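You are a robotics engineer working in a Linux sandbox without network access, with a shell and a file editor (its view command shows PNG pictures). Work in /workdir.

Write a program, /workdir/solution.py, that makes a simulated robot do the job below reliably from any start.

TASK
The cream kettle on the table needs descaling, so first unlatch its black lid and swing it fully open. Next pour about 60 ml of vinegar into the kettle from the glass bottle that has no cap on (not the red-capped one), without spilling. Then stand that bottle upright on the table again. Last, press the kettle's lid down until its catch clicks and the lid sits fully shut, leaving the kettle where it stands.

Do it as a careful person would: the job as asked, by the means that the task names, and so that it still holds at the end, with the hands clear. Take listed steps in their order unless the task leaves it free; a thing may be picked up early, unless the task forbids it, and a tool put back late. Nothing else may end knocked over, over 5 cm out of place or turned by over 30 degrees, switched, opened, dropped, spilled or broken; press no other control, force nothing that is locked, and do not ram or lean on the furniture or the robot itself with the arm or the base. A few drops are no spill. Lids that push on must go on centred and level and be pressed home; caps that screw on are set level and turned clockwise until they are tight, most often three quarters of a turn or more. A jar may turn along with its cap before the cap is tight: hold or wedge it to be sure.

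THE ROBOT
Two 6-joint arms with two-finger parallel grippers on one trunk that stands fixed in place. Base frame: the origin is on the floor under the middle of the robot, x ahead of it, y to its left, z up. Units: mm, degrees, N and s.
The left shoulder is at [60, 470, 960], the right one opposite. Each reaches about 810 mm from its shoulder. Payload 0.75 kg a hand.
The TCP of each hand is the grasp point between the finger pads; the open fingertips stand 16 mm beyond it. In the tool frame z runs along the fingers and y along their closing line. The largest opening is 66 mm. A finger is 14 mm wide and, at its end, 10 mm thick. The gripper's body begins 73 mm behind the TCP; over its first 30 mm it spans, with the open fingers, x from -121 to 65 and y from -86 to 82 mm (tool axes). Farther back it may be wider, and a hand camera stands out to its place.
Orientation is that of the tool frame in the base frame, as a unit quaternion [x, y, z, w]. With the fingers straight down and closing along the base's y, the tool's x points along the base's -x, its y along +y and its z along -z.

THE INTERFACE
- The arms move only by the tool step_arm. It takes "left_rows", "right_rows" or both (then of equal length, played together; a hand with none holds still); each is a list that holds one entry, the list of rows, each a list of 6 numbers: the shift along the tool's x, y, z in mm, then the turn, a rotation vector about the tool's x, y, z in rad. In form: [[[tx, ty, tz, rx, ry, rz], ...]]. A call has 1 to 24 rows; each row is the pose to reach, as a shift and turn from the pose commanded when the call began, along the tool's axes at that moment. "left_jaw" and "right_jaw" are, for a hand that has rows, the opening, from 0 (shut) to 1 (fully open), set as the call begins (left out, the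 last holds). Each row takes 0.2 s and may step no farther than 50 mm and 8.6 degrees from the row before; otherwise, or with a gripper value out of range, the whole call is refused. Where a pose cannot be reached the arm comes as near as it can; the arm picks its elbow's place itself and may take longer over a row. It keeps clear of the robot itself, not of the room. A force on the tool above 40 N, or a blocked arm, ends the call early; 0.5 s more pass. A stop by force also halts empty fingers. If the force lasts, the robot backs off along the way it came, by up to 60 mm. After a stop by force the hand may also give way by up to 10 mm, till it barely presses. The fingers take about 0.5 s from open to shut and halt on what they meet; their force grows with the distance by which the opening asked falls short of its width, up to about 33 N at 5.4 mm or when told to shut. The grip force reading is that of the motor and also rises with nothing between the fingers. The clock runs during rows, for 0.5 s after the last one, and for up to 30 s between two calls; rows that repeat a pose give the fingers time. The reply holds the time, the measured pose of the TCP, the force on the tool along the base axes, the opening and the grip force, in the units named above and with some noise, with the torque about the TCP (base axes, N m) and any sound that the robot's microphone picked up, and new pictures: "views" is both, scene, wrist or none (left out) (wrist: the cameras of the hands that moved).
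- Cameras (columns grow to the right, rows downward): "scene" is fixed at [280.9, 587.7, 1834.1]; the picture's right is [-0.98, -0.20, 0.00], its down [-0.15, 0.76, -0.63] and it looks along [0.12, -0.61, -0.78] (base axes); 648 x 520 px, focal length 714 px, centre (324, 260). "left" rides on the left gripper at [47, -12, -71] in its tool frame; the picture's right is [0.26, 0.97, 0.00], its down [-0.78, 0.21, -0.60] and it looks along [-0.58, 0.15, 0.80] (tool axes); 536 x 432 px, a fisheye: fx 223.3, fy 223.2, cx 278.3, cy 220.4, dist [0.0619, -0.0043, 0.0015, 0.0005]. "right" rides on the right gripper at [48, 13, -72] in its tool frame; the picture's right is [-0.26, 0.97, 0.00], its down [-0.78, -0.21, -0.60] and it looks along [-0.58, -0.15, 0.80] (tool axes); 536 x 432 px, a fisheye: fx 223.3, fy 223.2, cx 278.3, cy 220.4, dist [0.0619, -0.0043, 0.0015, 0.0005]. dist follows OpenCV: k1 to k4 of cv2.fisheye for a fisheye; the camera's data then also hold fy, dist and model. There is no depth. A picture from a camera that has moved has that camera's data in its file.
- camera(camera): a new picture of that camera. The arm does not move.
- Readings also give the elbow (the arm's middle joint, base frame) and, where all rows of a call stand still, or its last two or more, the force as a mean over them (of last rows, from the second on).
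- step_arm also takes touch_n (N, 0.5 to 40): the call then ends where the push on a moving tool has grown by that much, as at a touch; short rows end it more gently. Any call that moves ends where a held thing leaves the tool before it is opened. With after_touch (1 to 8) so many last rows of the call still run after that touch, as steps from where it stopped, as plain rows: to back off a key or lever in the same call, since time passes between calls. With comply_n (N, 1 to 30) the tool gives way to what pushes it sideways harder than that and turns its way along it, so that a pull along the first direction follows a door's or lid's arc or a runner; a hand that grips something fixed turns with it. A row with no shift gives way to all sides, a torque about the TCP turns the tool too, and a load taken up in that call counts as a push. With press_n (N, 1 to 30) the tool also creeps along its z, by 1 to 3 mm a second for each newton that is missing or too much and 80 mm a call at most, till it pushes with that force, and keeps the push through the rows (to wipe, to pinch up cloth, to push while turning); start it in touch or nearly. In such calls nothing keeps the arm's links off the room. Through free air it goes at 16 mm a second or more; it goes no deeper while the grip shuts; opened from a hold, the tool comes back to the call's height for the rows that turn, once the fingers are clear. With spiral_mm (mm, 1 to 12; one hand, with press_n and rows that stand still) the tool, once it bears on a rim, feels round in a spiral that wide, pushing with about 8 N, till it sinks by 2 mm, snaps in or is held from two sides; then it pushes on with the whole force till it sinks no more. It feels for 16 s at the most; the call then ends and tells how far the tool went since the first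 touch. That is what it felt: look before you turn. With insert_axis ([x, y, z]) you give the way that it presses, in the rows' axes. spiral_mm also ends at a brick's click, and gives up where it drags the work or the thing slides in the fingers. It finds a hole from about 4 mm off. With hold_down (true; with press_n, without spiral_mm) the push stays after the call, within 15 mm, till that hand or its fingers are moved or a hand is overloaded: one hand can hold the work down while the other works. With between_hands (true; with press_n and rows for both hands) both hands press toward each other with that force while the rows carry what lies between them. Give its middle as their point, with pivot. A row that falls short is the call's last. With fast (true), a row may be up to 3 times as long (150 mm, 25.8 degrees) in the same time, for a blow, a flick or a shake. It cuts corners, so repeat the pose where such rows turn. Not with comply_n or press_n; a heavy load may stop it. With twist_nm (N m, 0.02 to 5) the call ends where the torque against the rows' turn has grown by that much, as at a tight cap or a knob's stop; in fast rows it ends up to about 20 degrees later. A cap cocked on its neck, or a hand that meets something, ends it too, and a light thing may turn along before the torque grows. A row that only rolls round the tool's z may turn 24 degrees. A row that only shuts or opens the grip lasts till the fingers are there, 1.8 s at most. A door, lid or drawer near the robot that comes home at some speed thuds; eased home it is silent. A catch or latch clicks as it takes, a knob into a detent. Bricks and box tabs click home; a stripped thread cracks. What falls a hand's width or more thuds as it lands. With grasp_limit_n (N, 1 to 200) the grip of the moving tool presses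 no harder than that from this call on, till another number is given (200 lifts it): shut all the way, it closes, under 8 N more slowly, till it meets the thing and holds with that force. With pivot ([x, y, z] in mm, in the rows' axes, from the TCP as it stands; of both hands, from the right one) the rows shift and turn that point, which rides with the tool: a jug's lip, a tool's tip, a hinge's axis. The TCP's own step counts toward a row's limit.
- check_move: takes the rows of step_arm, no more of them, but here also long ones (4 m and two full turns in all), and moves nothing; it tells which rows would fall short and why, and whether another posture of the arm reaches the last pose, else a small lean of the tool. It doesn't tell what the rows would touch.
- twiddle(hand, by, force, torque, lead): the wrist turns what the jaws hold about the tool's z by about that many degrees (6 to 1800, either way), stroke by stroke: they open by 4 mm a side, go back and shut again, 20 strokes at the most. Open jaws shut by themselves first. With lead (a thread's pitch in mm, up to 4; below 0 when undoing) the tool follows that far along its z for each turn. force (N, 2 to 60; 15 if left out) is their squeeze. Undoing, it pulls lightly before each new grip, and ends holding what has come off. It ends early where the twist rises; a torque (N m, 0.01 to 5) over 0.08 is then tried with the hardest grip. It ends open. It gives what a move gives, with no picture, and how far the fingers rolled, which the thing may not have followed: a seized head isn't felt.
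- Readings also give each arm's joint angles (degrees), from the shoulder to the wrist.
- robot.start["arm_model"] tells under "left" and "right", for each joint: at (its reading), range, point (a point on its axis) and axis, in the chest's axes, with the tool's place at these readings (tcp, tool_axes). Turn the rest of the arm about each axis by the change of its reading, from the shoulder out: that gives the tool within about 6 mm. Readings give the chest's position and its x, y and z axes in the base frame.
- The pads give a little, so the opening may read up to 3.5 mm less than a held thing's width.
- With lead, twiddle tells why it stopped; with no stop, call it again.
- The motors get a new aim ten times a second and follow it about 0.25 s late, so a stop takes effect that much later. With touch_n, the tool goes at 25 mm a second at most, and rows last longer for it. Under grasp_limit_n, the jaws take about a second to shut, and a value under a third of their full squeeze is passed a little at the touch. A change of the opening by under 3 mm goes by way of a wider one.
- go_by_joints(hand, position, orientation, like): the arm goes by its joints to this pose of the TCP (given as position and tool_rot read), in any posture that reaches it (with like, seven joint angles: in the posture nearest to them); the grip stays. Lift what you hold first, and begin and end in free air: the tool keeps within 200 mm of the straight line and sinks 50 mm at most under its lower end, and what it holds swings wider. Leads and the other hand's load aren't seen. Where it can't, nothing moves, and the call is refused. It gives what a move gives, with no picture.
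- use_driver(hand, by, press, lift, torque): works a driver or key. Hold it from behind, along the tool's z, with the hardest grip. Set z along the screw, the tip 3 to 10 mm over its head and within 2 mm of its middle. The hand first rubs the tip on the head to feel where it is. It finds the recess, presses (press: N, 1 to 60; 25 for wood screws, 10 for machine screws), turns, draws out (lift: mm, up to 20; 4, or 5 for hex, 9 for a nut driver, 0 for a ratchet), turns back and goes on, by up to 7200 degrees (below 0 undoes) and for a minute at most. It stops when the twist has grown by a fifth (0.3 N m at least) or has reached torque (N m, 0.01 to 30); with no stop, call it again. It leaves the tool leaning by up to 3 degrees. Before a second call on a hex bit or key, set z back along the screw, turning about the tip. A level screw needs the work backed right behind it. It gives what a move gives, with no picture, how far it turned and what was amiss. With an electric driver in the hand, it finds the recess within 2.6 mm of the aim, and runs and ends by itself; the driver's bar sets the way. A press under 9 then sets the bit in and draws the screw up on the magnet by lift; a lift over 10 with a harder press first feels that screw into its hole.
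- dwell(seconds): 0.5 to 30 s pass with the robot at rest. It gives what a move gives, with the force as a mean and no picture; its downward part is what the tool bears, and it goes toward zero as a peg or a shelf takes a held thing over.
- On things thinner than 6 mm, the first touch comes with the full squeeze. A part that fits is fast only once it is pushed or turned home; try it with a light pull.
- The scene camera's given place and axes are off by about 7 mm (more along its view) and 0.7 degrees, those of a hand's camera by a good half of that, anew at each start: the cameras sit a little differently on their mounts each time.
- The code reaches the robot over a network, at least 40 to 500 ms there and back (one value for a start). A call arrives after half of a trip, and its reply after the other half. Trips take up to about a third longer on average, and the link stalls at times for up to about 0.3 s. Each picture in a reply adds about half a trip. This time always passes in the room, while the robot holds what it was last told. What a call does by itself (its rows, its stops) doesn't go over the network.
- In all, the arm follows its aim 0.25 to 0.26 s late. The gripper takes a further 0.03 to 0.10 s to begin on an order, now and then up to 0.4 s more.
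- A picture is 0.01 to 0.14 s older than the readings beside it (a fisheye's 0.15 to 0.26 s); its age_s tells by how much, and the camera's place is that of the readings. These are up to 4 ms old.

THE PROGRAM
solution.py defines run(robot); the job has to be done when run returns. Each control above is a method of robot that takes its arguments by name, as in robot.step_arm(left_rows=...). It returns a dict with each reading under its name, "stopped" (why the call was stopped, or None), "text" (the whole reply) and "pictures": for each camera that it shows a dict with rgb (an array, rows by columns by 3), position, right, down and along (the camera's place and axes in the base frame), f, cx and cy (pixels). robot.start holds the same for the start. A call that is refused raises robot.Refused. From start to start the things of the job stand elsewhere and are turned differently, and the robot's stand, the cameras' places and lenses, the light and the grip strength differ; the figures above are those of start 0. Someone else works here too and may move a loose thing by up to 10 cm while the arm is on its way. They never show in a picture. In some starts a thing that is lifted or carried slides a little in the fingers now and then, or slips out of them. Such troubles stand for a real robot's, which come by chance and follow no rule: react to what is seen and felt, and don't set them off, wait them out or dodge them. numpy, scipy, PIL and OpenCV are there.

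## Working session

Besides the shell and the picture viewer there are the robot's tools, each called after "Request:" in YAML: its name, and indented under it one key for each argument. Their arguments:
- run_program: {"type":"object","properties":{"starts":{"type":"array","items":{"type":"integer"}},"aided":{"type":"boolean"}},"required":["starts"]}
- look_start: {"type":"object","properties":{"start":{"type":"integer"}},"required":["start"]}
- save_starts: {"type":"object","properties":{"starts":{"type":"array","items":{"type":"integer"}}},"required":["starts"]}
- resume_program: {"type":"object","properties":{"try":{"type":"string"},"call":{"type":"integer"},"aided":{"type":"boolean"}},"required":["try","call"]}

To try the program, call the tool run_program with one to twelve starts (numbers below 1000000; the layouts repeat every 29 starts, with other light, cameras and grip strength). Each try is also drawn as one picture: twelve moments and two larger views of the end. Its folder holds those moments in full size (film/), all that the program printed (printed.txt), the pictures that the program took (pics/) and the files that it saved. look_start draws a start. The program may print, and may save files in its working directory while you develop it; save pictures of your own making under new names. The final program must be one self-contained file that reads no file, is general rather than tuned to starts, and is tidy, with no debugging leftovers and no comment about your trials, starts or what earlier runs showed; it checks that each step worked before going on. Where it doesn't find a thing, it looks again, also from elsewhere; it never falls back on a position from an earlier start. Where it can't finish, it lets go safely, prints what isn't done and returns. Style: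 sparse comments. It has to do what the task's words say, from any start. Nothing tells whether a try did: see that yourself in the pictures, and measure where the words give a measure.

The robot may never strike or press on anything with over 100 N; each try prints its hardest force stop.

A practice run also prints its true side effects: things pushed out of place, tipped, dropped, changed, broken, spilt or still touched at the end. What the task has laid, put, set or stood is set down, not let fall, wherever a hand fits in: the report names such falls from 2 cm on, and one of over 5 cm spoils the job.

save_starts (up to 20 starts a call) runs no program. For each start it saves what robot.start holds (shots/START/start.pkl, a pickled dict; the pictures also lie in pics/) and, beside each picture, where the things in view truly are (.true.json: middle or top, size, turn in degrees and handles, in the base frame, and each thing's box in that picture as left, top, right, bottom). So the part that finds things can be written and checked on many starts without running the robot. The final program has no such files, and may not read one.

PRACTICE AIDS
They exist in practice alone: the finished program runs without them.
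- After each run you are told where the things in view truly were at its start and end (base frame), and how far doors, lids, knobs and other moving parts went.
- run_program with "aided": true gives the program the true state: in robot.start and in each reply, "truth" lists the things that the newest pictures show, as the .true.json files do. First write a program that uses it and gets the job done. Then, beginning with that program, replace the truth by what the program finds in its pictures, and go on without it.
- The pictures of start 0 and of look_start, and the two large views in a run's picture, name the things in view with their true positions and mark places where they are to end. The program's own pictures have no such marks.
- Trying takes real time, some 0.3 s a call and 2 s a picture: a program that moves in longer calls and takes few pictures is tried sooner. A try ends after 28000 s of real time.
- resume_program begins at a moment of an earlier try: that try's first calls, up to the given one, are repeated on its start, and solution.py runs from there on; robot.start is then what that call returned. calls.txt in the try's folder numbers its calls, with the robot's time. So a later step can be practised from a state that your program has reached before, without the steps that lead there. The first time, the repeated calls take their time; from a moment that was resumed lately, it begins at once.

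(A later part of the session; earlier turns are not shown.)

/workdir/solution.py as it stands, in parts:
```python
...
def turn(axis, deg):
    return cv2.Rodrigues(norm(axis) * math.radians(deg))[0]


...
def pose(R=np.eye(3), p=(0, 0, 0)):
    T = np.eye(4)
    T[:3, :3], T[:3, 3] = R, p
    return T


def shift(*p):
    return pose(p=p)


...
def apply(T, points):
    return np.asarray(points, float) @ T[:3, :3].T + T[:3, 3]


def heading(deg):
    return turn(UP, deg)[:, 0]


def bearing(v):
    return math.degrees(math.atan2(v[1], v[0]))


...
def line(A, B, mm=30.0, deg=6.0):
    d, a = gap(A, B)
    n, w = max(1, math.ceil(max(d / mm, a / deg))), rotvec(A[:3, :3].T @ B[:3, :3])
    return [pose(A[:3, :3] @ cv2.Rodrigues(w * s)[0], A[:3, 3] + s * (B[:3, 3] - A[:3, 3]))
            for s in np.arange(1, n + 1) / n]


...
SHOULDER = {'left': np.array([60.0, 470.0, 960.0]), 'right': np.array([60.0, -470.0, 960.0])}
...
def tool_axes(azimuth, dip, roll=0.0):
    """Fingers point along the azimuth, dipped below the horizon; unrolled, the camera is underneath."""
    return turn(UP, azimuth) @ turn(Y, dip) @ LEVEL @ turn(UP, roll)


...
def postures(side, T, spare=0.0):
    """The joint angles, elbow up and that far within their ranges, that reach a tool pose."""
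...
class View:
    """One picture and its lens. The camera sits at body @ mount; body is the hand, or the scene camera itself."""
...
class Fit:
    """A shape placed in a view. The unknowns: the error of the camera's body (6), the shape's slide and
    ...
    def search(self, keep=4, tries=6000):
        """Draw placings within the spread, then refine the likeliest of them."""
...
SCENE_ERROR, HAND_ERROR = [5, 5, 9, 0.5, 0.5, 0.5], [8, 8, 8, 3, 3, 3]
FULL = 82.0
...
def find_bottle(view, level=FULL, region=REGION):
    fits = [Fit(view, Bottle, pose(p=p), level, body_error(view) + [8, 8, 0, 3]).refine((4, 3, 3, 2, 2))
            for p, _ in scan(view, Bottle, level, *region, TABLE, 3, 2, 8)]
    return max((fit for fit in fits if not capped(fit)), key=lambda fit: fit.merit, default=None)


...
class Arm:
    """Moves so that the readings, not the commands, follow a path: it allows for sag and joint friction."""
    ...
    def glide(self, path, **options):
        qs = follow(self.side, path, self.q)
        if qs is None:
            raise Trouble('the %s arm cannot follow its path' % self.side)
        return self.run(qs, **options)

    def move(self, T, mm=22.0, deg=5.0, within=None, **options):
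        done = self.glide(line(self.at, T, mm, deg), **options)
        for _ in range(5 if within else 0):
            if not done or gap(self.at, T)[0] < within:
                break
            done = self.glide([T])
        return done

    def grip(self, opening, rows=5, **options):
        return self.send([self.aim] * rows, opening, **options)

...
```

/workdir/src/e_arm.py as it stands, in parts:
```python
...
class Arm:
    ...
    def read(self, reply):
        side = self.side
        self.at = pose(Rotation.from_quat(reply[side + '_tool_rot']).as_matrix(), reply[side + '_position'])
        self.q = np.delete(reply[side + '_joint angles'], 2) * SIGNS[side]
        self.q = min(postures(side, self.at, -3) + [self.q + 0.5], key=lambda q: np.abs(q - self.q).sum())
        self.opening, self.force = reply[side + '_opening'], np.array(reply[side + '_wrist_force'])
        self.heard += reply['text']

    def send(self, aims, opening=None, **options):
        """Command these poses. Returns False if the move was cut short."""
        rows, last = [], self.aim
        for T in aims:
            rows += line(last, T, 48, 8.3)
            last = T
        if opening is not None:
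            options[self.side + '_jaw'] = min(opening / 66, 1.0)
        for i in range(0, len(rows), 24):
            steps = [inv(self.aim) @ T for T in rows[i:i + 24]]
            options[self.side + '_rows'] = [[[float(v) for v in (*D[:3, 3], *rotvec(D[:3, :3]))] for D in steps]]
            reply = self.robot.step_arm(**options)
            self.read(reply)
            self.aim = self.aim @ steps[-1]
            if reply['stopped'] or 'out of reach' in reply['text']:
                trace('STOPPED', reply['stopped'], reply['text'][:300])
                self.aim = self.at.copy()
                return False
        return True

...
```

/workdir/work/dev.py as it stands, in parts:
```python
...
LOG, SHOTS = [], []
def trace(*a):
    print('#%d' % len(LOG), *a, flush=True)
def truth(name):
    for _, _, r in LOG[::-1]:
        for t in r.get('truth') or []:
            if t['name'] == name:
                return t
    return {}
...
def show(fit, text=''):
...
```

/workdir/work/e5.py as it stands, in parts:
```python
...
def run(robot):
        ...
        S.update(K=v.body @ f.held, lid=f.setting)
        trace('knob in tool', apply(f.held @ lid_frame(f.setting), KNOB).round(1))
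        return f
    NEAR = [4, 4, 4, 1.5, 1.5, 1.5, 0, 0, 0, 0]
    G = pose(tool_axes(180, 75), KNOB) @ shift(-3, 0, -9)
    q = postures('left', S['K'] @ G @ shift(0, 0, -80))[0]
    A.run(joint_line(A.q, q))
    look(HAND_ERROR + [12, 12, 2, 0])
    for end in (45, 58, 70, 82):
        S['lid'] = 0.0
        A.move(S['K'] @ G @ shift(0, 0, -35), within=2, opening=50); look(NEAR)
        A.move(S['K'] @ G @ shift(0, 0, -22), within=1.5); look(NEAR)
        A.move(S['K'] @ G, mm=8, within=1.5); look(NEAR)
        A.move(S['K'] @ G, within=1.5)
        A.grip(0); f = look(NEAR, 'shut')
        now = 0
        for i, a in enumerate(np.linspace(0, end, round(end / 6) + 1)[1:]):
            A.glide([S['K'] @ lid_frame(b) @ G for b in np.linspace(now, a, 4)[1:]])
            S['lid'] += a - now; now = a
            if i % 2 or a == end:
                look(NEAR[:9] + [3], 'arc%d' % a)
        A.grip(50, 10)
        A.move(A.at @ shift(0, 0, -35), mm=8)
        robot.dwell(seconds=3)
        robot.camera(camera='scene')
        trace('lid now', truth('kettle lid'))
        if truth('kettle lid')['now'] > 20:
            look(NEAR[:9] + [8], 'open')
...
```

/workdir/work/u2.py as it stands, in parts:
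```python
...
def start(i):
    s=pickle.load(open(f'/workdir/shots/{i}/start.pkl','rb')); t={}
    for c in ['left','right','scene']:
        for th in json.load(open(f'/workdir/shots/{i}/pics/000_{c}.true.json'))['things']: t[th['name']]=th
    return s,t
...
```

```bash
cd /workdir; cut -c1-200 runs/007_start9/printed.txt | head -105; ls runs/007_start9
```

```text
#1 FIT  Kettle merit 0.65 share 0.66 support 99 x [-0.1 -1.8 -6.8 -0.2  0.3 -0.2 -0.   0.1  0.  -0. ] setting -0.0 lid -0.0 [375.0, 137.0, 918.0] 81.0 0 [455.0, -178.0, 911.0] 0
#2 run left 14 at [ 379.7  124.5 1129.9] err [-0.9  0.9  2.7] [-0.23 -0.34 -0.07  0.58  0.1  -0.28] trim [ 0.1  0.2  0.  -0.3 -0.1  0.2] F [-13.5  13.1 -11. ] open 66.2
#3 FIT  Kettle merit 0.55 share 0.57 support 65 x [  8.3   3.1   4.1   1.8   2.7  -0.4  -9.3 -14.5   0.    0. ] setting 0.0 lid -0.0 [375.0, 137.0, 918.0] 81.0 0 [455.0, -178.0, 911.0] 0
#3 knob in tool [-23.1  -8.   90.6]
#4 run left 3 at [ 367.4   88.1 1088.4] err [ 0.9 -1.1 -2.8] [-0.13  0.63 -0.53  0.29  0.37 -0.25] trim [ 0.2 -0.2  0.4 -0.5 -0.3  0.3] F [ 14.8 -16.7   9.2] open 50.0
#5 run left 1 at [ 366.8   88.5 1090.2] err [ 0.3 -0.7 -1. ] [-0.19  0.04  0.08  0.39 -0.25 -0.31] trim [ 0.3 -0.2  0.3 -0.8 -0.1  0.5] F [ 15.  -16.    9.2] open 50.0
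#6 FIT  Kettle merit 0.56 share 0.64 support 47 x [-1.7  1.1  0.4 -0.3  0.3  0.4 -0.   0.   0.   0. ] setting 0.0 lid -0.0 [375.0, 137.0, 918.0] 81.0 0 [455.0, -178.0, 911.0] 0
#6 knob in tool [ 6.3 -2.3 42.4]
#7 run left 1 at [ 364.6   87.2 1077.9] err [-0.8  0.1 -0.8] [-0.07 -0.21  0.46  0.03 -0.3  -0.11] trim [ 0.4 -0.1  0.  -0.8  0.   0.6] F [ 15.4 -15.7   8.3] open 50.0
#8 FIT  Kettle merit 0.53 share 0.62 support 43 x [-0.4  0.4  0.2  0.3 -0.2  0.1 -0.   0.   0.   0. ] setting 0.0 lid -0.0 [375.0, 137.0, 918.0] 81.0 0 [455.0, -178.0, 911.0] 0
#8 knob in tool [ 5.1 -0.1 30. ]
#9 run left 3 at [ 365.6   82.  1062. ] err [0.9 1.2 4.2] [ 0.3  -0.28 -0.3  -0.32  0.25  0.5 ] trim [ 0.2  0.1  0.2 -0.6 -0.1  0.3] F [ 2.  -1.2  5.7] open 50.0
#10 run left 1 at [ 364.8   81.2 1057.5] err [ 0.1  0.4 -0.3] [-0.04 -0.09  0.16  0.21 -0.12  0.33] trim [ 0.2  0.1  0.1 -0.7 -0.   0.1] F [ 2.7 -1.7  6.7] open 50.0
#11 FIT  Kettle merit 0.36 share 0.51 support 25 x [-1.3  0.7 -0.7  0.   0.5 -0.4 -0.   0.  -0.  -0. ] setting 0.0 lid -0.0 [375.0, 137.0, 918.0] 81.0 0 [455.0, -178.0, 911.0] 0
#11 knob in tool [ 5.5 -1.2  8.9]
#12 run left 1 at [ 362.9   80.5 1053.8] err [-1.3 -1.4 -2.9] [-0.26  0.4  -0.13  0.1   0.22 -0.28] trim [ 0.4 -0.1  0.2 -0.8 -0.2  0.2] F [ 10.8 -12.2   6.3] open 50.0
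#13 run left 1 at [ 363.8   82.3 1055.9] err [-0.4  0.4 -0.8] [ 0.09  0.02  0.11 -0.23  0.11  0.17] trim [ 0.3 -0.1  0.1 -0.6 -0.2  0.1] F [ 13.2 -14.    4.6] open 50.0
#15 FIT shut Kettle merit 0.36 share 0.53 support 24 x [ 0.3  0.   1.2  0.  -0.3 -0.  -0.   0.  -0.   0. ] setting 0.0 lid 0.7 [375.0, 137.0, 918.0] 81.0 0 [455.0, -178.0, 911.0] 0
#15 knob in tool [4.2 0.3 8.3]
#16 run left 3 at [ 364.5   85.9 1064.1] err [ 0.1  0.2 -0.7] [-0.07  0.14 -0.17  0.27  0.24 -0.38] trim [ 0.4 -0.2  0.2 -0.8 -0.4  0.4] F [ 14.2 -15.    6. ] open 22.9
#17 run left 3 at [ 365.8   90.4 1071. ] err [ 0.9  0.3 -0.2] [ 0.   -0.   -0.    0.26 -0.14 -0.41] trim [ 0.4 -0.2  0.2 -0.9 -0.3  0.6] F [ 14.  -13.1   5.8] open 22.9
#18 FIT arc11 Kettle merit 0.39 share 0.57 support 29 x [-0.5 -1.6  1.   0.4 -0.9  0.   0.   0.   0.  -0.4] setting 10.9 lid 9.9 [375.0, 137.0, 918.0] 81.0 0 [455.0, -178.0, 911.0] 0
#18 knob in tool [4.6 0.2 8. ]
#19 run left 3 at [ 367.3   95.6 1077.4] err [ 0.3 -0.  -0.5] [ 0.1  -0.    0.19 -0.28 -0.19  0.08] trim [ 0.3 -0.2  0.1 -0.8 -0.2  0.6] F [ 14.5 -12.7   4.9] open 22.9
#20 run left 3 at [ 368.7  101.  1083.1] err [ 1.1 -0.1 -0.4] [-0.06  0.05 -0.08  0.36 -0.22 -0.42] trim [ 0.3 -0.2  0.2 -1.  -0.1  0.8] F [ 15.3 -11.6   5.7] open 22.9
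#21 FIT arc22 Kettle merit 0.30 share 0.45 support 24 x [-1.  -1.2  1.6  0.6 -0.5 -0.3  0.   0.   0.  -0.5] setting 21.6 lid 19.9 [375.0, 137.0, 918.0] 81.0 0 [455.0, -178.0, 911.0] 0
#21 knob in tool [ 5.3 -0.2  7.6]
#22 run left 3 at [ 370.5  109.  1089.9] err [0.9 0.3 0.8] [ 0.17  0.04 -0.11 -0.22  0.07 -0.15] trim [ 0.2 -0.3  0.2 -0.9 -0.1  0.9] F [ 14.5 -10.7   2.6] open 22.9
#23 run left 3 at [ 372.   115.9 1094.1] err [1.8 0.9 0.6] [ 0.08 -0.1  -0.07  0.33 -0.29 -0.36] trim [ 0.2 -0.2  0.3 -1.1  0.1  1.1] F [16.9 -9.4  3.7] open 22.9
#24 FIT arc33 Kettle merit 0.26 share 0.42 support 21 x [-1.2 -2.3  1.8  0.1 -0.2 -0.5  0.   0.  -0.   0.7] setting 33.6 lid 31.5 [375.0, 137.0, 918.0] 81.0 0 [455.0, -178.0, 911.0] 0
#24 knob in tool [5.7 0.1 7.7]
#25 run left 3 at [ 373.8  124.2 1098.5] err [0.3 0.5 0.8] [ 0.19 -0.11  0.22 -0.53 -0.05  0.74] trim [ 0.1 -0.1  0.1 -0.7  0.1  0.7] F [ 15.8 -10.2   1.6] open 22.8
#26 run left 3 at [ 375.2  130.9 1100.9] err [0.9 0.1 0.1] [-0.02 -0.07 -0.01  0.16 -0.31  0.29] trim [ 0.1 -0.1  0.2 -0.8  0.3  0.5] F [13.4 -8.   0.4] open 22.8
#27 FIT arc45 Kettle merit 0.29 share 0.47 support 23 x [-1.  -1.9  2.8 -0.4 -0.8  0.4  0.   0.  -0.  -1.1] setting 43.8 lid 42.1 [375.0, 137.0, 918.0] 81.0 0 [455.0, -178.0, 911.0] 0
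#27 knob in tool [5.4 0.5 7.4]
#28 HEARD ['heard: click']
#29 run left 5 at [ 374.1  160.8 1116.5] err [-3.1 -0.9 -1.3] [-0.27 -0.21  0.5  -0.08 -0.01  0.12] trim [ 0.2  0.  -0.1 -0.8  0.3  0.4] F [ 2.1 -2.  -7.3] open 49.4
#31 lid now {'name': 'kettle lid', 'centre': [370.0, 109.0, 1019.0], 'handles': [[368.0, 93.0, 1042.0]], 'moves': 'turns', 'axis': [-0.99, 0.15, 0.0], 'pivot': [379.0, 167.0, 1019.0], 'now': -0.0, 'sh
#32 run left 20 at [ 371.2  101.6 1101.8] err [-0.8  0.9  3.9] [ 0.12 -0.01 -0.74 -0.31  0.84  0.29] trim [ 0.2  0.   0.3 -0.6 -0.2  0.3] F [-12.4  13.8 -11. ] open 49.4
#33 FIT  Kettle merit 0.58 share 0.62 support 61 x [ 9.   5.  -5.  -0.9  1.9  0.6 -0.  -0.   0.   0. ] setting 0.0 lid -0.0 [375.0, 137.0, 918.0] 81.0 0 [455.0, -178.0, 911.0] 0
#33 knob in tool [-5.6 -5.5 57.9]
#34 run left 1 at [ 365.8   90.1 1091.4] err [0.2 0.3 0.5] [ 0.    0.21 -0.45  0.1   0.46  0.15] trim [ 0.2 -0.1  0.6 -0.7 -0.5  0.2] F [ 2.5 -1.2  6.6] open 49.4
#35 FIT  Kettle merit 0.56 share 0.62 support 48 x [-1.   0.1  0.1 -0.3  0.5  0.   0.   0.  -0.   0. ] setting 0.0 lid -0.0 [375.0, 137.0, 918.0] 81.0 0 [455.0, -178.0, 911.0] 0
#35 knob in tool [ 5.1 -1.  44.2]
#36 run left 1 at [ 365.1   85.4 1072.3] err [-0.3 -1.4 -6. ] [-0.1   0.4   0.5  -0.09 -0.42 -0.08] trim [ 0.2 -0.3  0.3 -0.6 -0.2  0.2] F [ 10.9 -11.3   9. ] open 49.4
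#37 run left 1 at [ 364.5   86.7 1079.5] err [-0.9 -0.1  1.2] [-0.08 -0.24  0.17 -0.02 -0.15 -0.11] trim [ 0.3 -0.2  0.2 -0.6 -0.1  0.3] F [ 0.8 -2.2 -8.3] open 49.4
#38 FIT  Kettle merit 0.54 share 0.62 support 44 x [-0.4  0.6  0.7  0.3 -0.3  0.1 -0.   0.   0.   0. ] setting 0.0 lid -0.0 [375.0, 137.0, 918.0] 81.0 0 [455.0, -178.0, 911.0] 0
#38 knob in tool [ 6.  -0.1 31.5]
#39 run left 3 at [ 365.2   83.  1061.5] err [0.7 2.3 3.6] [ 0.21 -0.51  0.13  0.07  0.03  0.03] trim [ 0.1  0.1  0.1 -0.6 -0.2  0.3] F [ 2.4 -1.9  6.8] open 49.4
#40 run left 1 at [ 364.7   81.3 1060.8] err [0.2 0.6 2.9] [ 0.08 -0.49  0.29 -0.07 -0.39  0.15] trim [ 0.1  0.4 -0.1 -0.6  0.1  0.2] F [ 0.9 -0.8  6.9] open 49.4
#41 run left 1 at [ 365.1   81.1 1056.4] err [ 0.6  0.4 -1.5] [ 0.08  0.05  0.21 -0.02 -0.17 -0.  ] trim [ 0.   0.4 -0.2 -0.6  0.2  0.2] F [-12.1  13.1  -8.2] open 49.4
#42 run left 1 at [ 364.6   81.1 1057.5] err [ 0.1  0.4 -0.4] [ 0.03  0.17 -0.21  0.01  0.34 -0.14] trim [ 0.   0.3 -0.1 -0.6 -0.   0.3] F [-12.4  12.7  -8.6] open 49.4
#43 FIT  Kettle merit 0.36 share 0.50 support 24 x [-1.3  0.4 -1.1 -0.   0.  -0.2 -0.   0.  -0.   0. ] setting 0.0 lid -0.0 [375.0, 137.0, 918.0] 81.0 0 [455.0, -178.0, 911.0] 0
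#43 knob in tool [ 5.4 -0.9  9.5]
#44 run left 1 at [ 364.6   81.1 1054.7] err [ 0.3 -0.6 -1.7] [-0.08  0.35 -0.26  0.14  0.2  -0.14] trim [ 0.1  0.1  0.1 -0.7 -0.1  0.4] F [ 10.5 -11.4   5.8] open 49.4
#45 run left 1 at [ 363.7   82.  1055.6] err [-0.6  0.3 -0.8] [-0.06 -0.16  0.4   0.08 -0.25  0.2 ] trim [ 0.1  0.2 -0.2 -0.7  0.   0.2] F [ 15.3 -15.4   7.1] open 49.4
#47 FIT shut Kettle merit 0.37 share 0.54 support 24 x [ 0.  -0.2  1.   0.   0.2  0.1  0.   0.   0.   0. ] setting 0.0 lid 0.3 [375.0, 137.0, 918.0] 81.0 0 [455.0, -178.0, 911.0] 0
#47 knob in tool [4.3 0.5 7.4]
#48 run left 3 at [ 364.4   85.5 1063. ] err [-0.4 -0.3 -1.4] [-0.07  0.3  -0.24  0.05  0.36 -0.03] trim [ 0.2  0.  -0.  -0.8 -0.2  0.3] F [ 14.2 -13.7   6.1] open 22.8
#49 run left 3 at [ 365.9   90.1 1069.9] err [ 0.7 -0.3 -1.1] [-0.04  0.25 -0.22  0.2   0.11 -0.23] trim [ 0.2 -0.1  0.1 -0.9 -0.3  0.4] F [ 14.  -12.    5.3] open 22.8
#50 FIT arc11 Kettle merit 0.38 share 0.56 support 28 x [-0.2 -1.3  1.2  0.4 -1.  -0.1  0.   0.   0.  -0.7] setting 10.9 lid 9.8 [375.0, 137.0, 918.0] 81.0 0 [455.0, -178.0, 911.0] 0
#50 knob in tool [4.6 0.3 7.3]
#51 run left 3 at [ 367.2   95.8 1077.5] err [ 0.1 -0.3 -0.8] [-0.07  0.04  0.05  0.13 -0.14 -0.31] trim [ 0.2 -0.2  0.1 -1.  -0.2  0.6] F [ 14.3 -11.6   4.5] open 22.8
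#52 run left 3 at [ 368.8  101.8 1083.9] err [ 1.1  0.  -0. ] [ 0.09  0.18 -0.26  0.03  0.12 -0.22] trim [ 0.2 -0.3  0.2 -1.  -0.3  0.7] F [ 16.7 -10.6   4.3] open 22.8
#53 FIT arc23 Kettle merit 0.31 share 0.46 support 24 x [-0.7 -1.3  2.2  0.6 -0.3 -0.3  0.   0.   0.   0.2] setting 22.7 lid 21.1 [375.0, 137.0, 918.0] 81.0 0 [455.0, -178.0, 911.0] 0
#53 knob in tool [ 5.2 -0.2  7.1]
#54 run left 3 at [ 370.8  109.2 1089.9] err [ 1.1 -0.6 -0.4] [-0.07  0.22 -0.3   0.28 -0.04 -0.67] trim [ 0.2 -0.4  0.4 -1.2 -0.2  1.1] F [ 15.2 -11.1   4. ] open 22.8
#55 run left 3 at [ 372.1  117.2 1094.9] err [1.7 0.7 0.2] [ 0.13 -0.34  0.56 -0.27 -0.95  0.3 ] trim [ 0.1 -0.2  0.1 -1.   0.3  0.9] F [17.2 -9.3  4.2] open 22.8
#56 FIT arc34 Kettle merit 0.27 share 0.44 support 22 x [-0.7 -3.1  2.9 -0.1 -0.6  0.7  0.   0.   0.  -0.6] setting 33.7 lid 32.7 [375.0, 137.0, 918.0] 81.0 0 [455.0, -178.0, 911.0] 0
#56 knob in tool [4.8 0.6 7.5]
#57 run left 3 at [ 374.3  126.5 1099.8] err [-0.1  0.6 -0.1] [ 0.15  0.04  0.05 -0.22  0.25  1.2 ] trim [ 0.  -0.2  0.  -0.9  0.2  0.2] F [17.3 -8.3  3.6] open 22.8
#58 run left 3 at [ 375.5  133.3 1101.9] err [ 0.3  0.1 -1.1] [ 0.01  0.13 -0.06  0.14  0.06  0.66] trim [ 0.  -0.3  0.1 -0.9  0.1 -0.2] F [14.9 -8.   0.2] open 22.8
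#59 FIT arc46 Kettle merit 0.29 share 0.47 support 23 x [-1.9 -1.9  2.1 -0.3 -0.3  0.5  0.   0.  -0.   0.2] setting 45.4 lid 44.3 [375.0, 137.0, 918.0] 81.0 0 [455.0, -178.0, 911.0] 0
#59 knob in tool [5.1 1.  7. ]
#60 run left 3 at [ 377.7  143.  1104.5] err [-0.7 -0.4 -0.2] [-0.15 -0.24  0.32 -0.06 -0.43  0.36] trim [ 0.1 -0.2 -0.1 -0.9  0.4 -0.4] F [14.5 -7.5 -1.2] open 22.8
#61 run left 3 at [ 379.   153.3 1106.1] err [-0.3  2.1 -0.1] [ 0.17 -0.4   0.1   0.73 -0.13 -0.31] trim [ 0.   0.1 -0.2 -1.3  0.5 -0.2] F [ 0.5 -0.7  2.1] open 22.8
#62 FIT arc58 Kettle merit 0.30 share 0.52 support 24 x [-1.4 -0.5  2.8  0.5 -0.2  0.1  0.   0.   0.   0.9] setting 57.9 lid 58.0 [375.0, 137.0, 918.0] 81.0 0 [455.0, -178.0, 911.0] 0
#62 knob in tool [4.8 0.7 7.2]
#63 HEARD ['heard: click']
#64 run left 5 at [ 382.4  183.5 1121.2] err [-0.6 -2.4  3.7] [-0.28  0.04 -0.35 -0.59  0.17 -0.47] trim [ 0.2  0.1  0.  -1.   0.4  0.1] F [11.6 -5.  -1.1] open 49.6
#66 lid now {'name': 'kettle lid', 'centre': [370.0, 109.0, 1019.0], 'handles': [[368.0, 93.0, 1042.0]], 'moves': 'turns', 'axis': [-0.99, 0.15, 0.0], 'pivot': [379.0, 167.0, 1019.0], 'now': -0.0, 'sh
#67 run left 20 at [ 372.4  105.1 1099.5] err [-2.1  0.9  2. ] [ 0.05 -0.31  0.1  -0.36  0.34 -0.13] trim [ 0.2  0.2 -0.  -0.8  0.2  0.1] F [-13.3  13.3  -9.7] open 49.6
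#68 FIT  Kettle merit 0.55 share 0.60 support 61 x [12.5  7.2 -5.8 -0.3  2.  -1.2 -0.  -0.  -0.   0. ] setting 0.0 lid -0.0 [375.0, 137.0, 918.0] 81.0 0 [455.0, -178.0, 911.0] 0
#68 knob in tool [-9.4 -5.7 56.5]
#69 run left 1 at [ 365.    91.1 1087.4] err [-0.5  1.2 -3.4] [ 0.12  0.2   0.28 -0.17  0.29 -0.16] trim [ 0.1  0.1 -0.2 -0.7 -0.   0.2] F [ 6.3 -3.8  7.2] open 49.6
#70 run left 1 at [ 365.1   90.3 1087.9] err [-0.4  0.4 -2.9] [ 0.08  0.23  0.17 -0.21  0.19  0.29] trim [ 0.  -0.  -0.3 -0.5 -0.1  0.1] F [-1.6  2.7 -3.2] open 49.6
#71 run left 1 at [ 366.5   89.5 1089.7] err [ 1.  -0.4 -1.1] [ 0.1   0.18 -0.03 -0.13 -0.14  0.24] trim [-0.  -0.1 -0.3 -0.5 -0.  -0.1] F [ 3.9 -3.1 -2.6] open 49.6
#72 FIT  Kettle merit 0.56 share 0.63 support 48 x [-1.2  0.3  0.5 -0.2  0.4  0.1 -0.   0.   0.   0. ] setting 0.0 lid -0.0 [375.0, 137.0, 918.0] 81.0 0 [455.0, -178.0, 911.0] 0
#72 knob in tool [ 5.6 -1.8 42.2]
#73 run left 1 at [ 364.8   86.6 1078.4] err [-0.3 -0.6 -0.2] [-0.15 -0.2   0.34  0.17 -0.47 -0.05] trim [ 0.1 -0.  -0.5 -0.6  0.2 -0. ] F [ 15.8 -14.8   9.1] open 49.6
#74 FIT  Kettle merit 0.51 share 0.59 support 41 x [-0.1  0.3  0.2  0.1 -0.2 -0.1 -0.   0.  -0.   0. ] setting 0.0 lid -0.0 [375.0, 137.0, 918.0] 81.0 0 [455.0, -178.0, 911.0] 0
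#74 knob in tool [ 5.6 -0.8 30.1]
#75 run left 3 at [ 364.9   77.6 1054.2] err [ 0.4 -3.  -3.6] [-0.19 -0.08  0.93 -0.1  -1.63 -0.  ] trim [ 0.2  0.  -1.  -0.5  1.1 -0. ] F [ 1.9 -0.7  5.6] open 49.6
Traceback (most recent call last):
  File "solution.py", line 762, in run
    _run(Spy(robot))
    ~~~~^^^^^^^^^^^^
  File "solution.py", line 700, in run
    A.move(S['K'] @ G, mm=8, within=1.5); look(NEAR)
    ~~~~~~^^^^^^^^^^^^^^^^^^^^^^^^^^^^^^
  File "solution.py", line 667, in move
calls.txt
film
film.png
fits0.jpg
fits1.jpg
log.pkl
pics
printed.txt
solution.py
```

View /workdir/runs/007_start9/fits0.jpg

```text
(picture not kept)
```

```bash
cd /workdir && python - <<'E'
s=open('src/e_arm.py').read()
s=s.replace("rows += line(last, T, 48, 8.3)","rows += line(last, T, 48, 8.3)[:-1] + [T]")
s=s.replace("self.aim = self.aim @ steps[-1]","self.aim = rows[i:i + 24][-1]")
open('src/e_arm.py','w').write(s)
s=open('work/e5.py').read()
s=s.replace("(45, 58, 70, 82)","(68, 75, 82)").replace("if i % 2 or a == end","if i % 3 == 2 or a == end")
open('work/e5.py','w').write(s)
E
cat src/[a-e]_*.py work/e5.py work/dev.py > solution.py
```

```text
(no output)
```

Request:
run_program:
  starts: [9]
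  aided: true

```text
start 9: the program ran to its end; ended at 246 s after 117 calls; force stops 0; side effects: none; picture: runs/008_start9/film.png
truly, at the start (base frame, mm): kettle lid middle [370.0, 109.0, 1019.0], turned to -0.0 degrees (shut 0.0, open 82.0); vinegar bottle middle [455.0, -178.0, 911.0], turned -55.0 degrees; kettle middle [375.0, 137.0, 918.0], turned 81.0 degrees; work table top [680.0, 100.0, 820.0], turned -90.0 degrees; lid middle [400.0, -400.0, 828.0], turned -90.0 degrees
truly, at the end (base frame, mm): kettle lid middle [375.0, 159.0, 1076.0], turned to 82.0 degrees (shut 0.0, open 82.0); vinegar bottle middle [455.0, -178.0, 911.0], turned -55.0 degrees; kettle middle [372.0, 138.0, 918.0], turned 80.0 degrees; work table top [680.0, 100.0, 820.0], turned -90.0 degrees; kettle switch middle [471.0, 145.0, 842.0], turned to 0.0 degrees (shut 0.0, open 14.0); lid middle [400.0, -400.0, 828.0], turned -90.0 degrees; aluminium pot middle [758.0, 247.0, 876.0], turned 92.0 degrees; steel strainer middle [687.0, 105.0, 851.0], turned -173.0 degrees; small bowl middle [736.0, 105.0, 845.0], turned 92.0 degrees
truly, parts that move: kettle lid turns from 0 (shut) to 82 (open) degrees: -0 at the start, -0 to 82 on the way, 82 at the end; kettle switch turns from 0 (shut) to 14 (open) degrees: -0 at the start, -0 to -0 on the way, 0 at the end
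] open 22.5
#103 run left 3 at [ 374.7  144.  1104.3] err [1.2 1.2 0.1] [ 0.19 -0.12  0.17 -0.12 -0.22 -0.06] trim [ 0.1  0.2  0.3 -0.1  0.3  0.2] F [12.1 -6.8  3. ] open 22.5
#104 FIT arc52 Kettle merit 0.27 share 0.46 support 22 x [-2.2 -2.3  3.5  0.1 -0.7  0.1  0.   0.  -0.  -0. ] setting 50.6 lid 49.1 [372.0, 138.0, 918.0] 80.0 0 [455.0, -178.0, 911.0] 0
#104 knob in tool [6.4 0.8 8.7]
#105 run left 3 at [ 377.1  154.9 1106.2] err [-0.3  0.5  1.3] [ 0.02 -0.31  0.12 -0.   -0.19  0.01] trim [ 0.   0.4  0.2 -0.1  0.4  0.2] F [ 2.3 -2.6  7.6] open 22.5
#106 run left 3 at [ 378.4  162.5 1106.1] err [-0.1  0.1  0.6] [ 0.   -0.03 -0.15  0.17  0.06  0.05] trim [ 0.   0.4  0.3 -0.2  0.4  0.1] F [ 1.  -2.5  7.2] open 22.5
#107 run left 3 at [ 379.6  170.2 1104.7] err [ 0.  -0.3 -0.6] [-0.03  0.17 -0.1   0.07  0.13 -0.03] trim [ 0.1  0.3  0.4 -0.3  0.3  0.2] F [ 3.2 -2.3  6.8] open 22.5
#108 FIT arc70 Kettle merit 0.33 share 0.57 support 27 x [-2.1 -1.   3.   0.5 -0.4  0.8  0.   0.   0.  -1.1] setting 67.1 lid 67.1 [372.0, 138.0, 918.0] 80.0 0 [455.0, -178.0, 911.0] 0
#108 knob in tool [6.1 0.7 9. ]
#109 run left 3 at [ 381.2  181.4 1103.7] err [-0.9 -0.   1.3] [-0.04 -0.28  0.07  0.04 -0.07  0.11] trim [ 0.1  0.5  0.3 -0.3  0.4  0.1] F [ 1.4 -1.7  6.3] open 22.5
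#110 run left 3 at [ 382.3  188.6 1101. ] err [-0.8 -0.7  0.4] [-0.14 -0.13  0.17 -0.17 -0.08  0.08] trim [ 0.2  0.5  0.2 -0.2  0.4  0.1] F [ 2.3 -1.7  6.3] open 22.5
#111 FIT arc82 Kettle merit 0.32 share 0.55 support 26 x [-1.6 -0.9  1.8  0.2 -0.5  0.8  0.   0.  -0.   0.6] setting 79.4 lid 80.0 [372.0, 138.0, 918.0] 80.0 0 [455.0, -178.0, 911.0] 0
#111 knob in tool [5.9 1.  9.1]
#113 run left 5 at [ 385.6  223.5 1092.1] err [-1.  -0.1 -2.7] [-0.02  0.29  0.13  0.27  0.23 -0.04] trim [ 0.2  0.4  0.1 -0.4  0.3  0.1] F [ 1.  -2.1  4.4] open 50.4
#115 lid now {'name': 'kettle lid', 'centre': [375.0, 159.0, 1076.0], 'handles': [[379.0, 180.0, 1096.0]], 'moves': 'turns', 'axis': [-0.99, 0.17, 0.0], 'pivot': [377.0, 167.0, 1019.0], 'now': 82.0, 'shut_open': [0.0, 82.0]}
#116 FIT open Kettle merit 0.32 share 0.54 support 29 x [-0.9 -1.4  0.3  0.3 -0.1  0.5  0.  -0.  -0.   1.9] setting 81.2 lid 82.0 [372.0, 138.0, 918.0] 80.0 0 [455.0, -178.0, 911.0] 0
#116 knob in tool [ 2.1  4.7 42.4]
#118 lid later {'name': 'kettle lid', 'centre': [375.0, 159.0, 1076.0], 'handles': [[379.0, 180.0, 1096.0]], 'moves': 'turns', 'axis': [-0.99, 0.17, 0.0], 'pivot': [377.0, 167.0, 1019.0], 'now': 82.0, 'shut_open': [0.0, 82.0]}
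```

```bash
cd /workdir; grep -v " run " runs/008_start9/printed.txt | cut -c1-260 | grep -v "knob in"
```

```text
#1 FIT  Kettle merit 0.65 share 0.66 support 99 x [-0.1 -1.8 -6.8 -0.2  0.3 -0.2 -0.   0.1  0.  -0. ] setting -0.0 lid -0.0 [375.0, 137.0, 918.0] 81.0 0 [455.0, -178.0, 911.0] 0
#3 FIT  Kettle merit 0.54 share 0.56 support 65 x [  8.3   3.1   4.1   1.7   2.7  -0.4  -9.2 -14.6   0.    0. ] setting 0.0 lid -0.0 [375.0, 137.0, 918.0] 81.0 0 [455.0, -178.0, 911.0] 0
#5 FIT  Kettle merit 0.55 share 0.61 support 45 x [-1.8  1.2  0.1 -0.3  0.3  0.3 -0.   0.   0.   0. ] setting 0.0 lid -0.0 [375.0, 137.0, 918.0] 81.0 0 [455.0, -178.0, 911.0] 0
#8 FIT  Kettle merit 0.52 share 0.62 support 42 x [-0.9  0.3  0.7 -0.   0.2 -0.1 -0.   0.  -0.   0. ] setting 0.0 lid -0.0 [375.0, 137.0, 918.0] 81.0 0 [455.0, -178.0, 911.0] 0
#11 FIT  Kettle merit 0.37 share 0.52 support 25 x [-1.3  0.8 -1.   0.3  0.2 -0.5 -0.   0.  -0.  -0. ] setting 0.0 lid -0.0 [375.0, 137.0, 918.0] 81.0 0 [455.0, -178.0, 911.0] 0
#19 FIT shut Kettle merit 0.37 share 0.54 support 24 x [-0.2 -0.5  0.5 -0.1  0.2  0.   0.   0.   0.   0. ] setting 0.0 lid -0.0 [375.0, 137.0, 918.0] 81.0 0 [455.0, -178.0, 911.0] 0
#23 FIT arc18 Kettle merit 0.31 share 0.47 support 24 x [-1.  -1.2  3.8  0.8 -1.3 -0.2  0.   0.   0.  -1.7] setting 16.9 lid 15.0 [374.0, 138.0, 918.0] 81.0 0 [455.0, -178.0, 911.0] 0
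#27 FIT arc37 Kettle merit 0.27 share 0.44 support 22 x [-0.9 -2.1  4.   0.1 -0.8  0.7  0.   0.   0.  -0.5] setting 35.0 lid 32.8 [374.0, 138.0, 918.0] 81.0 1 [455.0, -178.0, 911.0] 0
#31 FIT arc55 Kettle merit 0.32 share 0.54 support 26 x [-1.5 -2.7  3.8  0.  -0.3  0.5  0.   0.  -0.   1.4] setting 54.9 lid 55.0 [373.0, 137.0, 918.0] 80.0 0 [455.0, -178.0, 911.0] 0
#34 FIT arc68 Kettle merit 0.35 share 0.59 support 28 x [-2.7 -1.2  1.2  0.1 -0.2  0.3  0.   0.   0.  -0.3] setting 67.0 lid 67.1 [374.0, 137.0, 918.0] 81.0 0 [455.0, -178.0, 911.0] 0
#35 HEARD ['heard: click']
#38 lid now {'name': 'kettle lid', 'centre': [368.0, 110.0, 1019.0], 'handles': [[366.0, 94.0, 1042.0]], 'moves': 'turns', 'axis': [-0.99, 0.16, 0.0], 'pivot': [379.0, 167.0, 1019.0], 'now': -0.0, 'shut_open': [0.0, 82.0]}
#40 FIT  Kettle merit 0.55 share 0.58 support 59 x [15.   8.1 -4.2  0.2  1.6 -1.5 -0.  -0.  -0.  -0. ] setting -0.0 lid -0.0 [374.0, 137.0, 918.0] 81.0 0 [455.0, -178.0, 911.0] 0
#43 FIT  Kettle merit 0.55 share 0.62 support 47 x [-0.6  0.1  0.6 -0.4  0.4 -0.   0.   0.  -0.   0. ] setting 0.0 lid -0.0 [374.0, 137.0, 918.0] 81.0 0 [455.0, -178.0, 911.0] 0
#48 FIT  Kettle merit 0.51 share 0.59 support 41 x [-0.4  0.3 -0.1  0.2 -0.2  0.2 -0.   0.   0.   0. ] setting 0.0 lid -0.0 [374.0, 137.0, 918.0] 81.0 0 [455.0, -178.0, 911.0] 0
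#51 FIT  Kettle merit 0.37 share 0.52 support 25 x [-1.3  0.7 -0.5  0.2  0.5 -0.5 -0.   0.  -0.  -0. ] setting 0.0 lid -0.0 [374.0, 137.0, 918.0] 81.0 0 [455.0, -178.0, 911.0] 0
#56 FIT shut Kettle merit 0.36 share 0.53 support 24 x [ 0.3  0.1  1.   0.  -0.2 -0.  -0.   0.  -0.   0. ] setting 0.0 lid 0.5 [374.0, 137.0, 918.0] 81.0 0 [455.0, -178.0, 911.0] 0
#60 FIT arc18 Kettle merit 0.33 share 0.49 support 26 x [-0.8 -2.9  2.6  0.5 -1.1 -0.   0.   0.   0.  -1.2] setting 17.5 lid 16.1 [374.0, 137.0, 918.0] 81.0 0 [455.0, -178.0, 911.0] 0
#64 FIT arc37 Kettle merit 0.27 share 0.44 support 22 x [-0.8 -3.2  3.5 -0.1 -0.9  0.7  0.   0.   0.  -1. ] setting 35.3 lid 34.0 [373.0, 137.0, 918.0] 80.0 0 [455.0, -178.0, 911.0] 0
#68 FIT arc56 Kettle merit 0.31 share 0.51 support 25 x [-2.4 -1.4  3.9  0.4 -0.4  0.5  0.   0.   0.   1. ] setting 55.0 lid 54.3 [373.0, 137.0, 918.0] 81.0 0 [455.0, -178.0, 911.0] 0
#72 FIT arc75 Kettle merit 0.32 share 0.56 support 26 x [-3.4 -0.4  2.9  0.5 -0.7 -0.3  0.   0.   0.  -1.8] setting 72.0 lid 71.2 [373.0, 138.0, 918.0] 81.0 0 [455.0, -178.0, 911.0] 0
#73 HEARD ['heard: click']
#76 lid now {'name': 'kettle lid', 'centre': [368.0, 110.0, 1019.0], 'handles': [[366.0, 94.0, 1042.0]], 'moves': 'turns', 'axis': [-0.99, 0.16, 0.0], 'pivot': [378.0, 167.0, 1019.0], 'now': -0.0, 'shut_open': [0.0, 82.0]}
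#78 FIT  Kettle merit 0.55 share 0.59 support 60 x [14.6  7.7 -1.8 -0.3  2.8 -1.  -0.  -0.  -0.   0. ] setting 0.0 lid -0.0 [373.0, 138.0, 918.0] 81.0 0 [455.0, -178.0, 911.0] 0
#80 FIT  Kettle merit 0.55 share 0.62 support 48 x [-1.3 -0.1  0.2 -0.6  0.8 -0.1  0.   0.  -0.   0. ] setting 0.0 lid -0.0 [373.0, 138.0, 918.0] 81.0 0 [455.0, -178.0, 911.0] 0
#83 FIT  Kettle merit 0.50 share 0.58 support 40 x [-0.4  0.5  0.2  0.2 -0.3  0.  -0.   0.   0.   0. ] setting 0.0 lid -0.0 [373.0, 138.0, 918.0] 81.0 0 [455.0, -178.0, 911.0] 0
#87 FIT  Kettle merit 0.37 share 0.52 support 25 x [-1.4  0.7 -0.4  0.3  0.3 -0.5 -0.   0.  -0.  -0. ] setting 0.0 lid -0.0 [373.0, 138.0, 918.0] 81.0 0 [455.0, -178.0, 911.0] 0
#92 FIT shut Kettle merit 0.38 share 0.54 support 26 x [ 0.5 -0.   1.   0.1 -0.   0.1 -0.  -0.   0.   0. ] setting 0.0 lid 0.2 [373.0, 137.0, 918.0] 81.0 0 [455.0, -178.0, 911.0] 0
#96 FIT arc17 Kettle merit 0.32 share 0.48 support 25 x [-0.9 -1.9  2.4  0.5 -1.   0.1  0.   0.   0.  -1.7] setting 15.9 lid 14.2 [372.0, 138.0, 918.0] 81.0 0 [455.0, -178.0, 911.0] 0
#100 FIT arc35 Kettle merit 0.26 share 0.42 support 21 x [-0.8 -2.4  3.4  0.  -0.6  0.6  0.   0.   0.  -0.4] setting 33.0 lid 31.3 [372.0, 138.0, 918.0] 80.0 0 [455.0, -178.0, 911.0] 0
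#104 FIT arc52 Kettle merit 0.27 share 0.46 support 22 x [-2.2 -2.3  3.5  0.1 -0.7  0.1  0.   0.  -0.  -0. ] setting 50.6 lid 49.1 [372.0, 138.0, 918.0] 80.0 0 [455.0, -178.0, 911.0] 0
#108 FIT arc70 Kettle merit 0.33 share 0.57 support 27 x [-2.1 -1.   3.   0.5 -0.4  0.8  0.   0.   0.  -1.1] setting 67.1 lid 67.1 [372.0, 138.0, 918.0] 80.0 0 [455.0, -178.0, 911.0] 0
#111 FIT arc82 Kettle merit 0.32 share 0.55 support 26 x [-1.6 -0.9  1.8  0.2 -0.5  0.8  0.   0.  -0.   0.6] setting 79.4 lid 80.0 [372.0, 138.0, 918.0] 80.0 0 [455.0, -178.0, 911.0] 0
#115 lid now {'name': 'kettle lid', 'centre': [375.0, 159.0, 1076.0], 'handles': [[379.0, 180.0, 1096.0]], 'moves': 'turns', 'axis': [-0.99, 0.17, 0.0], 'pivot': [377.0, 167.0, 1019.0], 'now': 82.0, 'shut_open': [0.0, 82.0]}
#116 FIT open Kettle merit 0.32 share 0.54 support 29 x [-0.9 -1.4  0.3  0.3 -0.1  0.5  0.  -0.  -0.   1.9] setting 81.2 lid 82.0 [372.0, 138.0, 918.0] 80.0 0 [455.0, -178.0, 911.0] 0
#118 lid later {'name': 'kettle lid', 'centre': [375.0, 159.0, 1076.0], 'handles': [[379.0, 180.0, 1096.0]], 'moves': 'turns', 'axis': [-0.99, 0.17, 0.0], 'pivot': [377.0, 167.0, 1019.0], 'now': 82.0, 'shut_open': [0.0, 82.0]}
```

```bash
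cd /workdir && cat > work/e6.py <<'E'

def joint_line(a, b, deg=4.0):
    n = max(1, math.ceil(np.abs(b - a).max() / deg))
    return [a + (b - a) * s for s in np.arange(1, n + 1) / n]

def run(robot):
    b = find_bottle(View(robot.start['pictures']['scene'])); show(b)
    A, L = Arm(robot, 'right'), Arm(robot, 'left')
    S = dict(B=b.place)
    def look(spread, tag=''):
        v = A.look()
        f = Fit(v, Bottle, S['B'], FULL, spread).search(); show(f, tag)
        S.update(B=v.body @ f.held)
        trace('axis in tool', apply(f.held, [0, 0, 85]).round(1), f.held[:3, 2].round(3))
        return f
    NEAR = [4, 4, 4, 1.0, 1.0, 1.0, 0, 0, 0, 0]
    az = bearing(S['B'][:3, 3] - SHOULDER['right'])
    G = pose(tool_axes(az, 15), [0, 0, 85]) @ shift(-3, 0, 4)
    T = S['B'] @ shift(0, 0, 60) @ G @ shift(0, 0, -110)
    A.run(joint_line(A.q, min(postures('right', T), key=lambda q: np.abs(q - A.q).sum())))
    look(HAND_ERROR + [12, 12, 0, 0])
    A.move(S['B'] @ G @ shift(0, 0, -80), within=2); look(NEAR)
    A.move(S['B'] @ G @ shift(0, 0, -48), within=1.5); look(NEAR)
    A.move(S['B'] @ G @ shift(0, 0, -25), mm=8, within=1.5); look(NEAR)
    A.move(S['B'] @ G, mm=8, within=1.5); look(NEAR)
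    A.grip(0); f = look(NEAR, 'shut'); H = f.held
    up = shift(0, 0, 90) @ pose(p=S['B'][:3, 3])
    A.move(shift(0, 0, 40) @ A.at, mm=8)
    T0 = up @ G
    A.move(T0, within=2)
    target = up[:3, 3] + [0, 0, 80]
    R = tool_axes(-85, 42)
    T = pose(R, target) @ shift(-48 + 50, 0, 72 - 260)
    L.run(joint_line(L.q, min(postures('left', T), key=lambda q: np.abs(q - L.q).sum())))
    def snap(tag):
        L.look(); A.look(); robot.camera(camera='scene'); trace(tag, truth('vinegar bottle'), LOG[-1][2]['text'])
    snap('up')
    def tilted(a):
        c = up[:3, 3] + [0, 0, 85]
        return pose(p=c) @ pose(turn(heading(az), -a)) @ pose(p=-c) @ T0
    A.glide([tilted(a) for a in np.arange(4, 61, 4)]); snap(60)
    for a in (66, 70, 73, 76, 78, 80, 82):
        A.glide([tilted(a - 1), tilted(a)]); snap(a)
    robot.dwell(seconds=5); snap('later')
    A.glide([tilted(a) for a in np.arange(80, -1, -4)]); snap('upright')
    A.move(S['B'] @ shift(0, 0, 15) @ G, mm=10, within=2)
    for d in (10, 6, 3, 0, -3):
        A.glide([S['B'] @ shift(0, 0, d) @ G]); look(NEAR, 'down')
    A.grip(66)
    A.move(A.at @ shift(0, 0, -60), mm=8)
    A.move(shift(0, 0, 90) @ pose(p=A.at[:3, 3]) @ pose(tool_axes(az, 40)) @ shift(0, 0, -30))
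    snap('end')
E
cat src/[a-e]_*.py work/e6.py work/dev.py > solution.py
```

```text
(no output)
```

Request:
run_program:
  starts: [9]
  aided: true

```text
start 9: the program crashed; ended at 104 s after 77 calls; force stops 0; side effects: spilled 6 ml or g; something was spilt; picture: runs/009_start9/film.png
truly, at the start (base frame, mm): kettle lid middle [370.0, 109.0, 1019.0], turned to -0.0 degrees (shut 0.0, open 82.0); vinegar bottle middle [455.0, -178.0, 911.0], turned -55.0 degrees; kettle middle [375.0, 137.0, 918.0], turned 81.0 degrees; work table top [680.0, 100.0, 820.0], turned -90.0 degrees; lid middle [400.0, -400.0, 828.0], turned -90.0 degrees
truly, at the end (base frame, mm): kettle lid middle [370.0, 109.0, 1019.0], turned to -0.0 degrees (shut 0.0, open 82.0); vinegar bottle middle [451.0, -179.0, 911.0], turned -55.0 degrees; kettle middle [375.0, 137.0, 918.0], turned 81.0 degrees; work table top [680.0, 100.0, 820.0], turned -90.0 degrees; teaspoon middle [660.0, -245.0, 827.0], turned 10.0 degrees; kettle switch middle [474.0, 146.0, 842.0], turned to -0.0 degrees (shut 0.0, open 14.0); side plate middle [645.0, -390.0, 830.0], turned -90.0 degrees; small bowl middle [726.0, -26.0, 845.0], turned 92.0 degrees; chopping board middle [728.0, 35.0, 822.0], turned 92.0 degrees; steel strainer middle [687.0, 105.0, 851.0], turned -173.0 degrees; small bowl middle [736.0, 105.0, 845.0], turned 92.0 degrees
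truly, parts that move: kettle lid turns from 0 (shut) to 82 (open) degrees: -0 at the start, -0 to -0 on the way, -0 at the end; right table drawer slides from 0 (shut) to 320 (open) mm: 0 at the start, 0 to 0 on the way, 0 at the end; kettle switch turns from 0 (shut) to 14 (open) degrees: -0 at the start, -0 to -0 on the way, -0 at the end
4 -0.8  0.3] F [ 7.1  1.9 -2.9] open 57.5
#70 FIT down Bottle merit 0.41 share 0.44 support 30 x [ 2.9 -1.   1.1 -0.  -0.4 -0.  -0.   0.   0.   0. ] setting 82.0 lid -0.0 [375.0, 137.0, 918.0] 81.0 0 [453.0, -177.0, 921.0] 1
#70 axis in tool [ 5.9  0.3 -4.4] [-0.968  0.002 -0.252]
#71 run right 1 at [ 465.2 -184.9  903.2] err [-0.3  0.2 -3.8] [ 0.09  0.61  0.    0.2  -0.45  0.02] trim [ 0.2 -0.6 -0.1  0.3 -0.5  0.3] F [ 10.2   5.  -14.7] open 57.5
#72 FIT down Bottle merit 0.43 share 0.47 support 32 x [-0.3 -0.6 -0.  -0.1 -0.9  0.2 -0.   0.  -0.   0. ] setting 82.0 lid -0.0 [375.0, 137.0, 918.0] 81.0 0 [452.0, -177.0, 919.0] 1
#72 axis in tool [ 3.2 -0.1 -3.8] [-0.969  0.005 -0.248]
#73 run right 1 at [ 463.7 -185.3  899. ] err [-1.4 -0.7 -4.7] [ 0.14  0.37  0.19  0.38  0.12 -0.11] trim [ 0.2 -0.8 -0.2  0.  -0.6  0.3] F [  2.   -0.3 -14.7] open 57.5
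#74 FIT down Bottle merit 0.41 share 0.44 support 31 x [-2.  -0.8 -0.8  0.  -1.1 -0.1 -0.   0.  -0.   0. ] setting 82.0 lid -0.0 [375.0, 137.0, 918.0] 81.0 0 [451.0, -177.0, 914.0] 3
#74 axis in tool [ 0.9 -0.  -2.9] [-0.968 -0.001 -0.252]
#75 run right 1 at [ 465.5 -183.8  900.7] err [0.9 0.1 2.2] [-0.02  0.   -0.02  0.1  -0.64 -0.06] trim [ 0.2 -0.8 -0.2 -0.  -0.2  0.4] F [ -1.5  -2.9 -13.2] open 57.5
#76 FIT down Bottle merit 0.43 share 0.46 support 31 x [-0.6 -0.2 -0.2 -0.  -0.2  0.  -0.   0.  -0.   0. ] setting 82.0 lid -0.0 [375.0, 137.0, 918.0] 81.0 0 [453.0, -176.0, 916.0] 2
#76 axis in tool [ 4.1  0.2 -4.3] [-0.969 -0.001 -0.246]
#78 run right 8 at [ 419.6 -215.4  924.8] err [0.1 0.7 2.7] [ 0.09 -0.27 -0.04  0.07 -0.12 -0.07] trim [ 0.1 -0.7 -0.1 -0.1 -0.2  0.4] F [ 9.6  6.7 -7.8] open 66.0
Traceback (most recent call last):
  File "solution.py", line 769, in run
    _run(Spy(robot))
    ~~~~^^^^^^^^^^^^
  File "solution.py", line 726, in run
    A.move(shift(0, 0, 90) @ pose(p=A.at[:3, 3]) @ pose(tool_axes(az, 40)) @ shift(0, 0, -30))
    ~~~~~~^^^^^^^^^^^^^^^^^^^^^^^^^^^^^^^^^^^^^^^^^^^^^^^^^^^^^^^^^^^^^^^^^^^^^^^^^^^^^^^^^^^^
  File "solution.py", line 663, in move
    done = self.glide(line(self.at, T, mm, deg), **options)
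  File "solution.py", line 659, in glide
    raise Trouble('the %s arm cannot follow its path' % self.side)
<run_path>.Trouble: the right arm cannot follow its path
```

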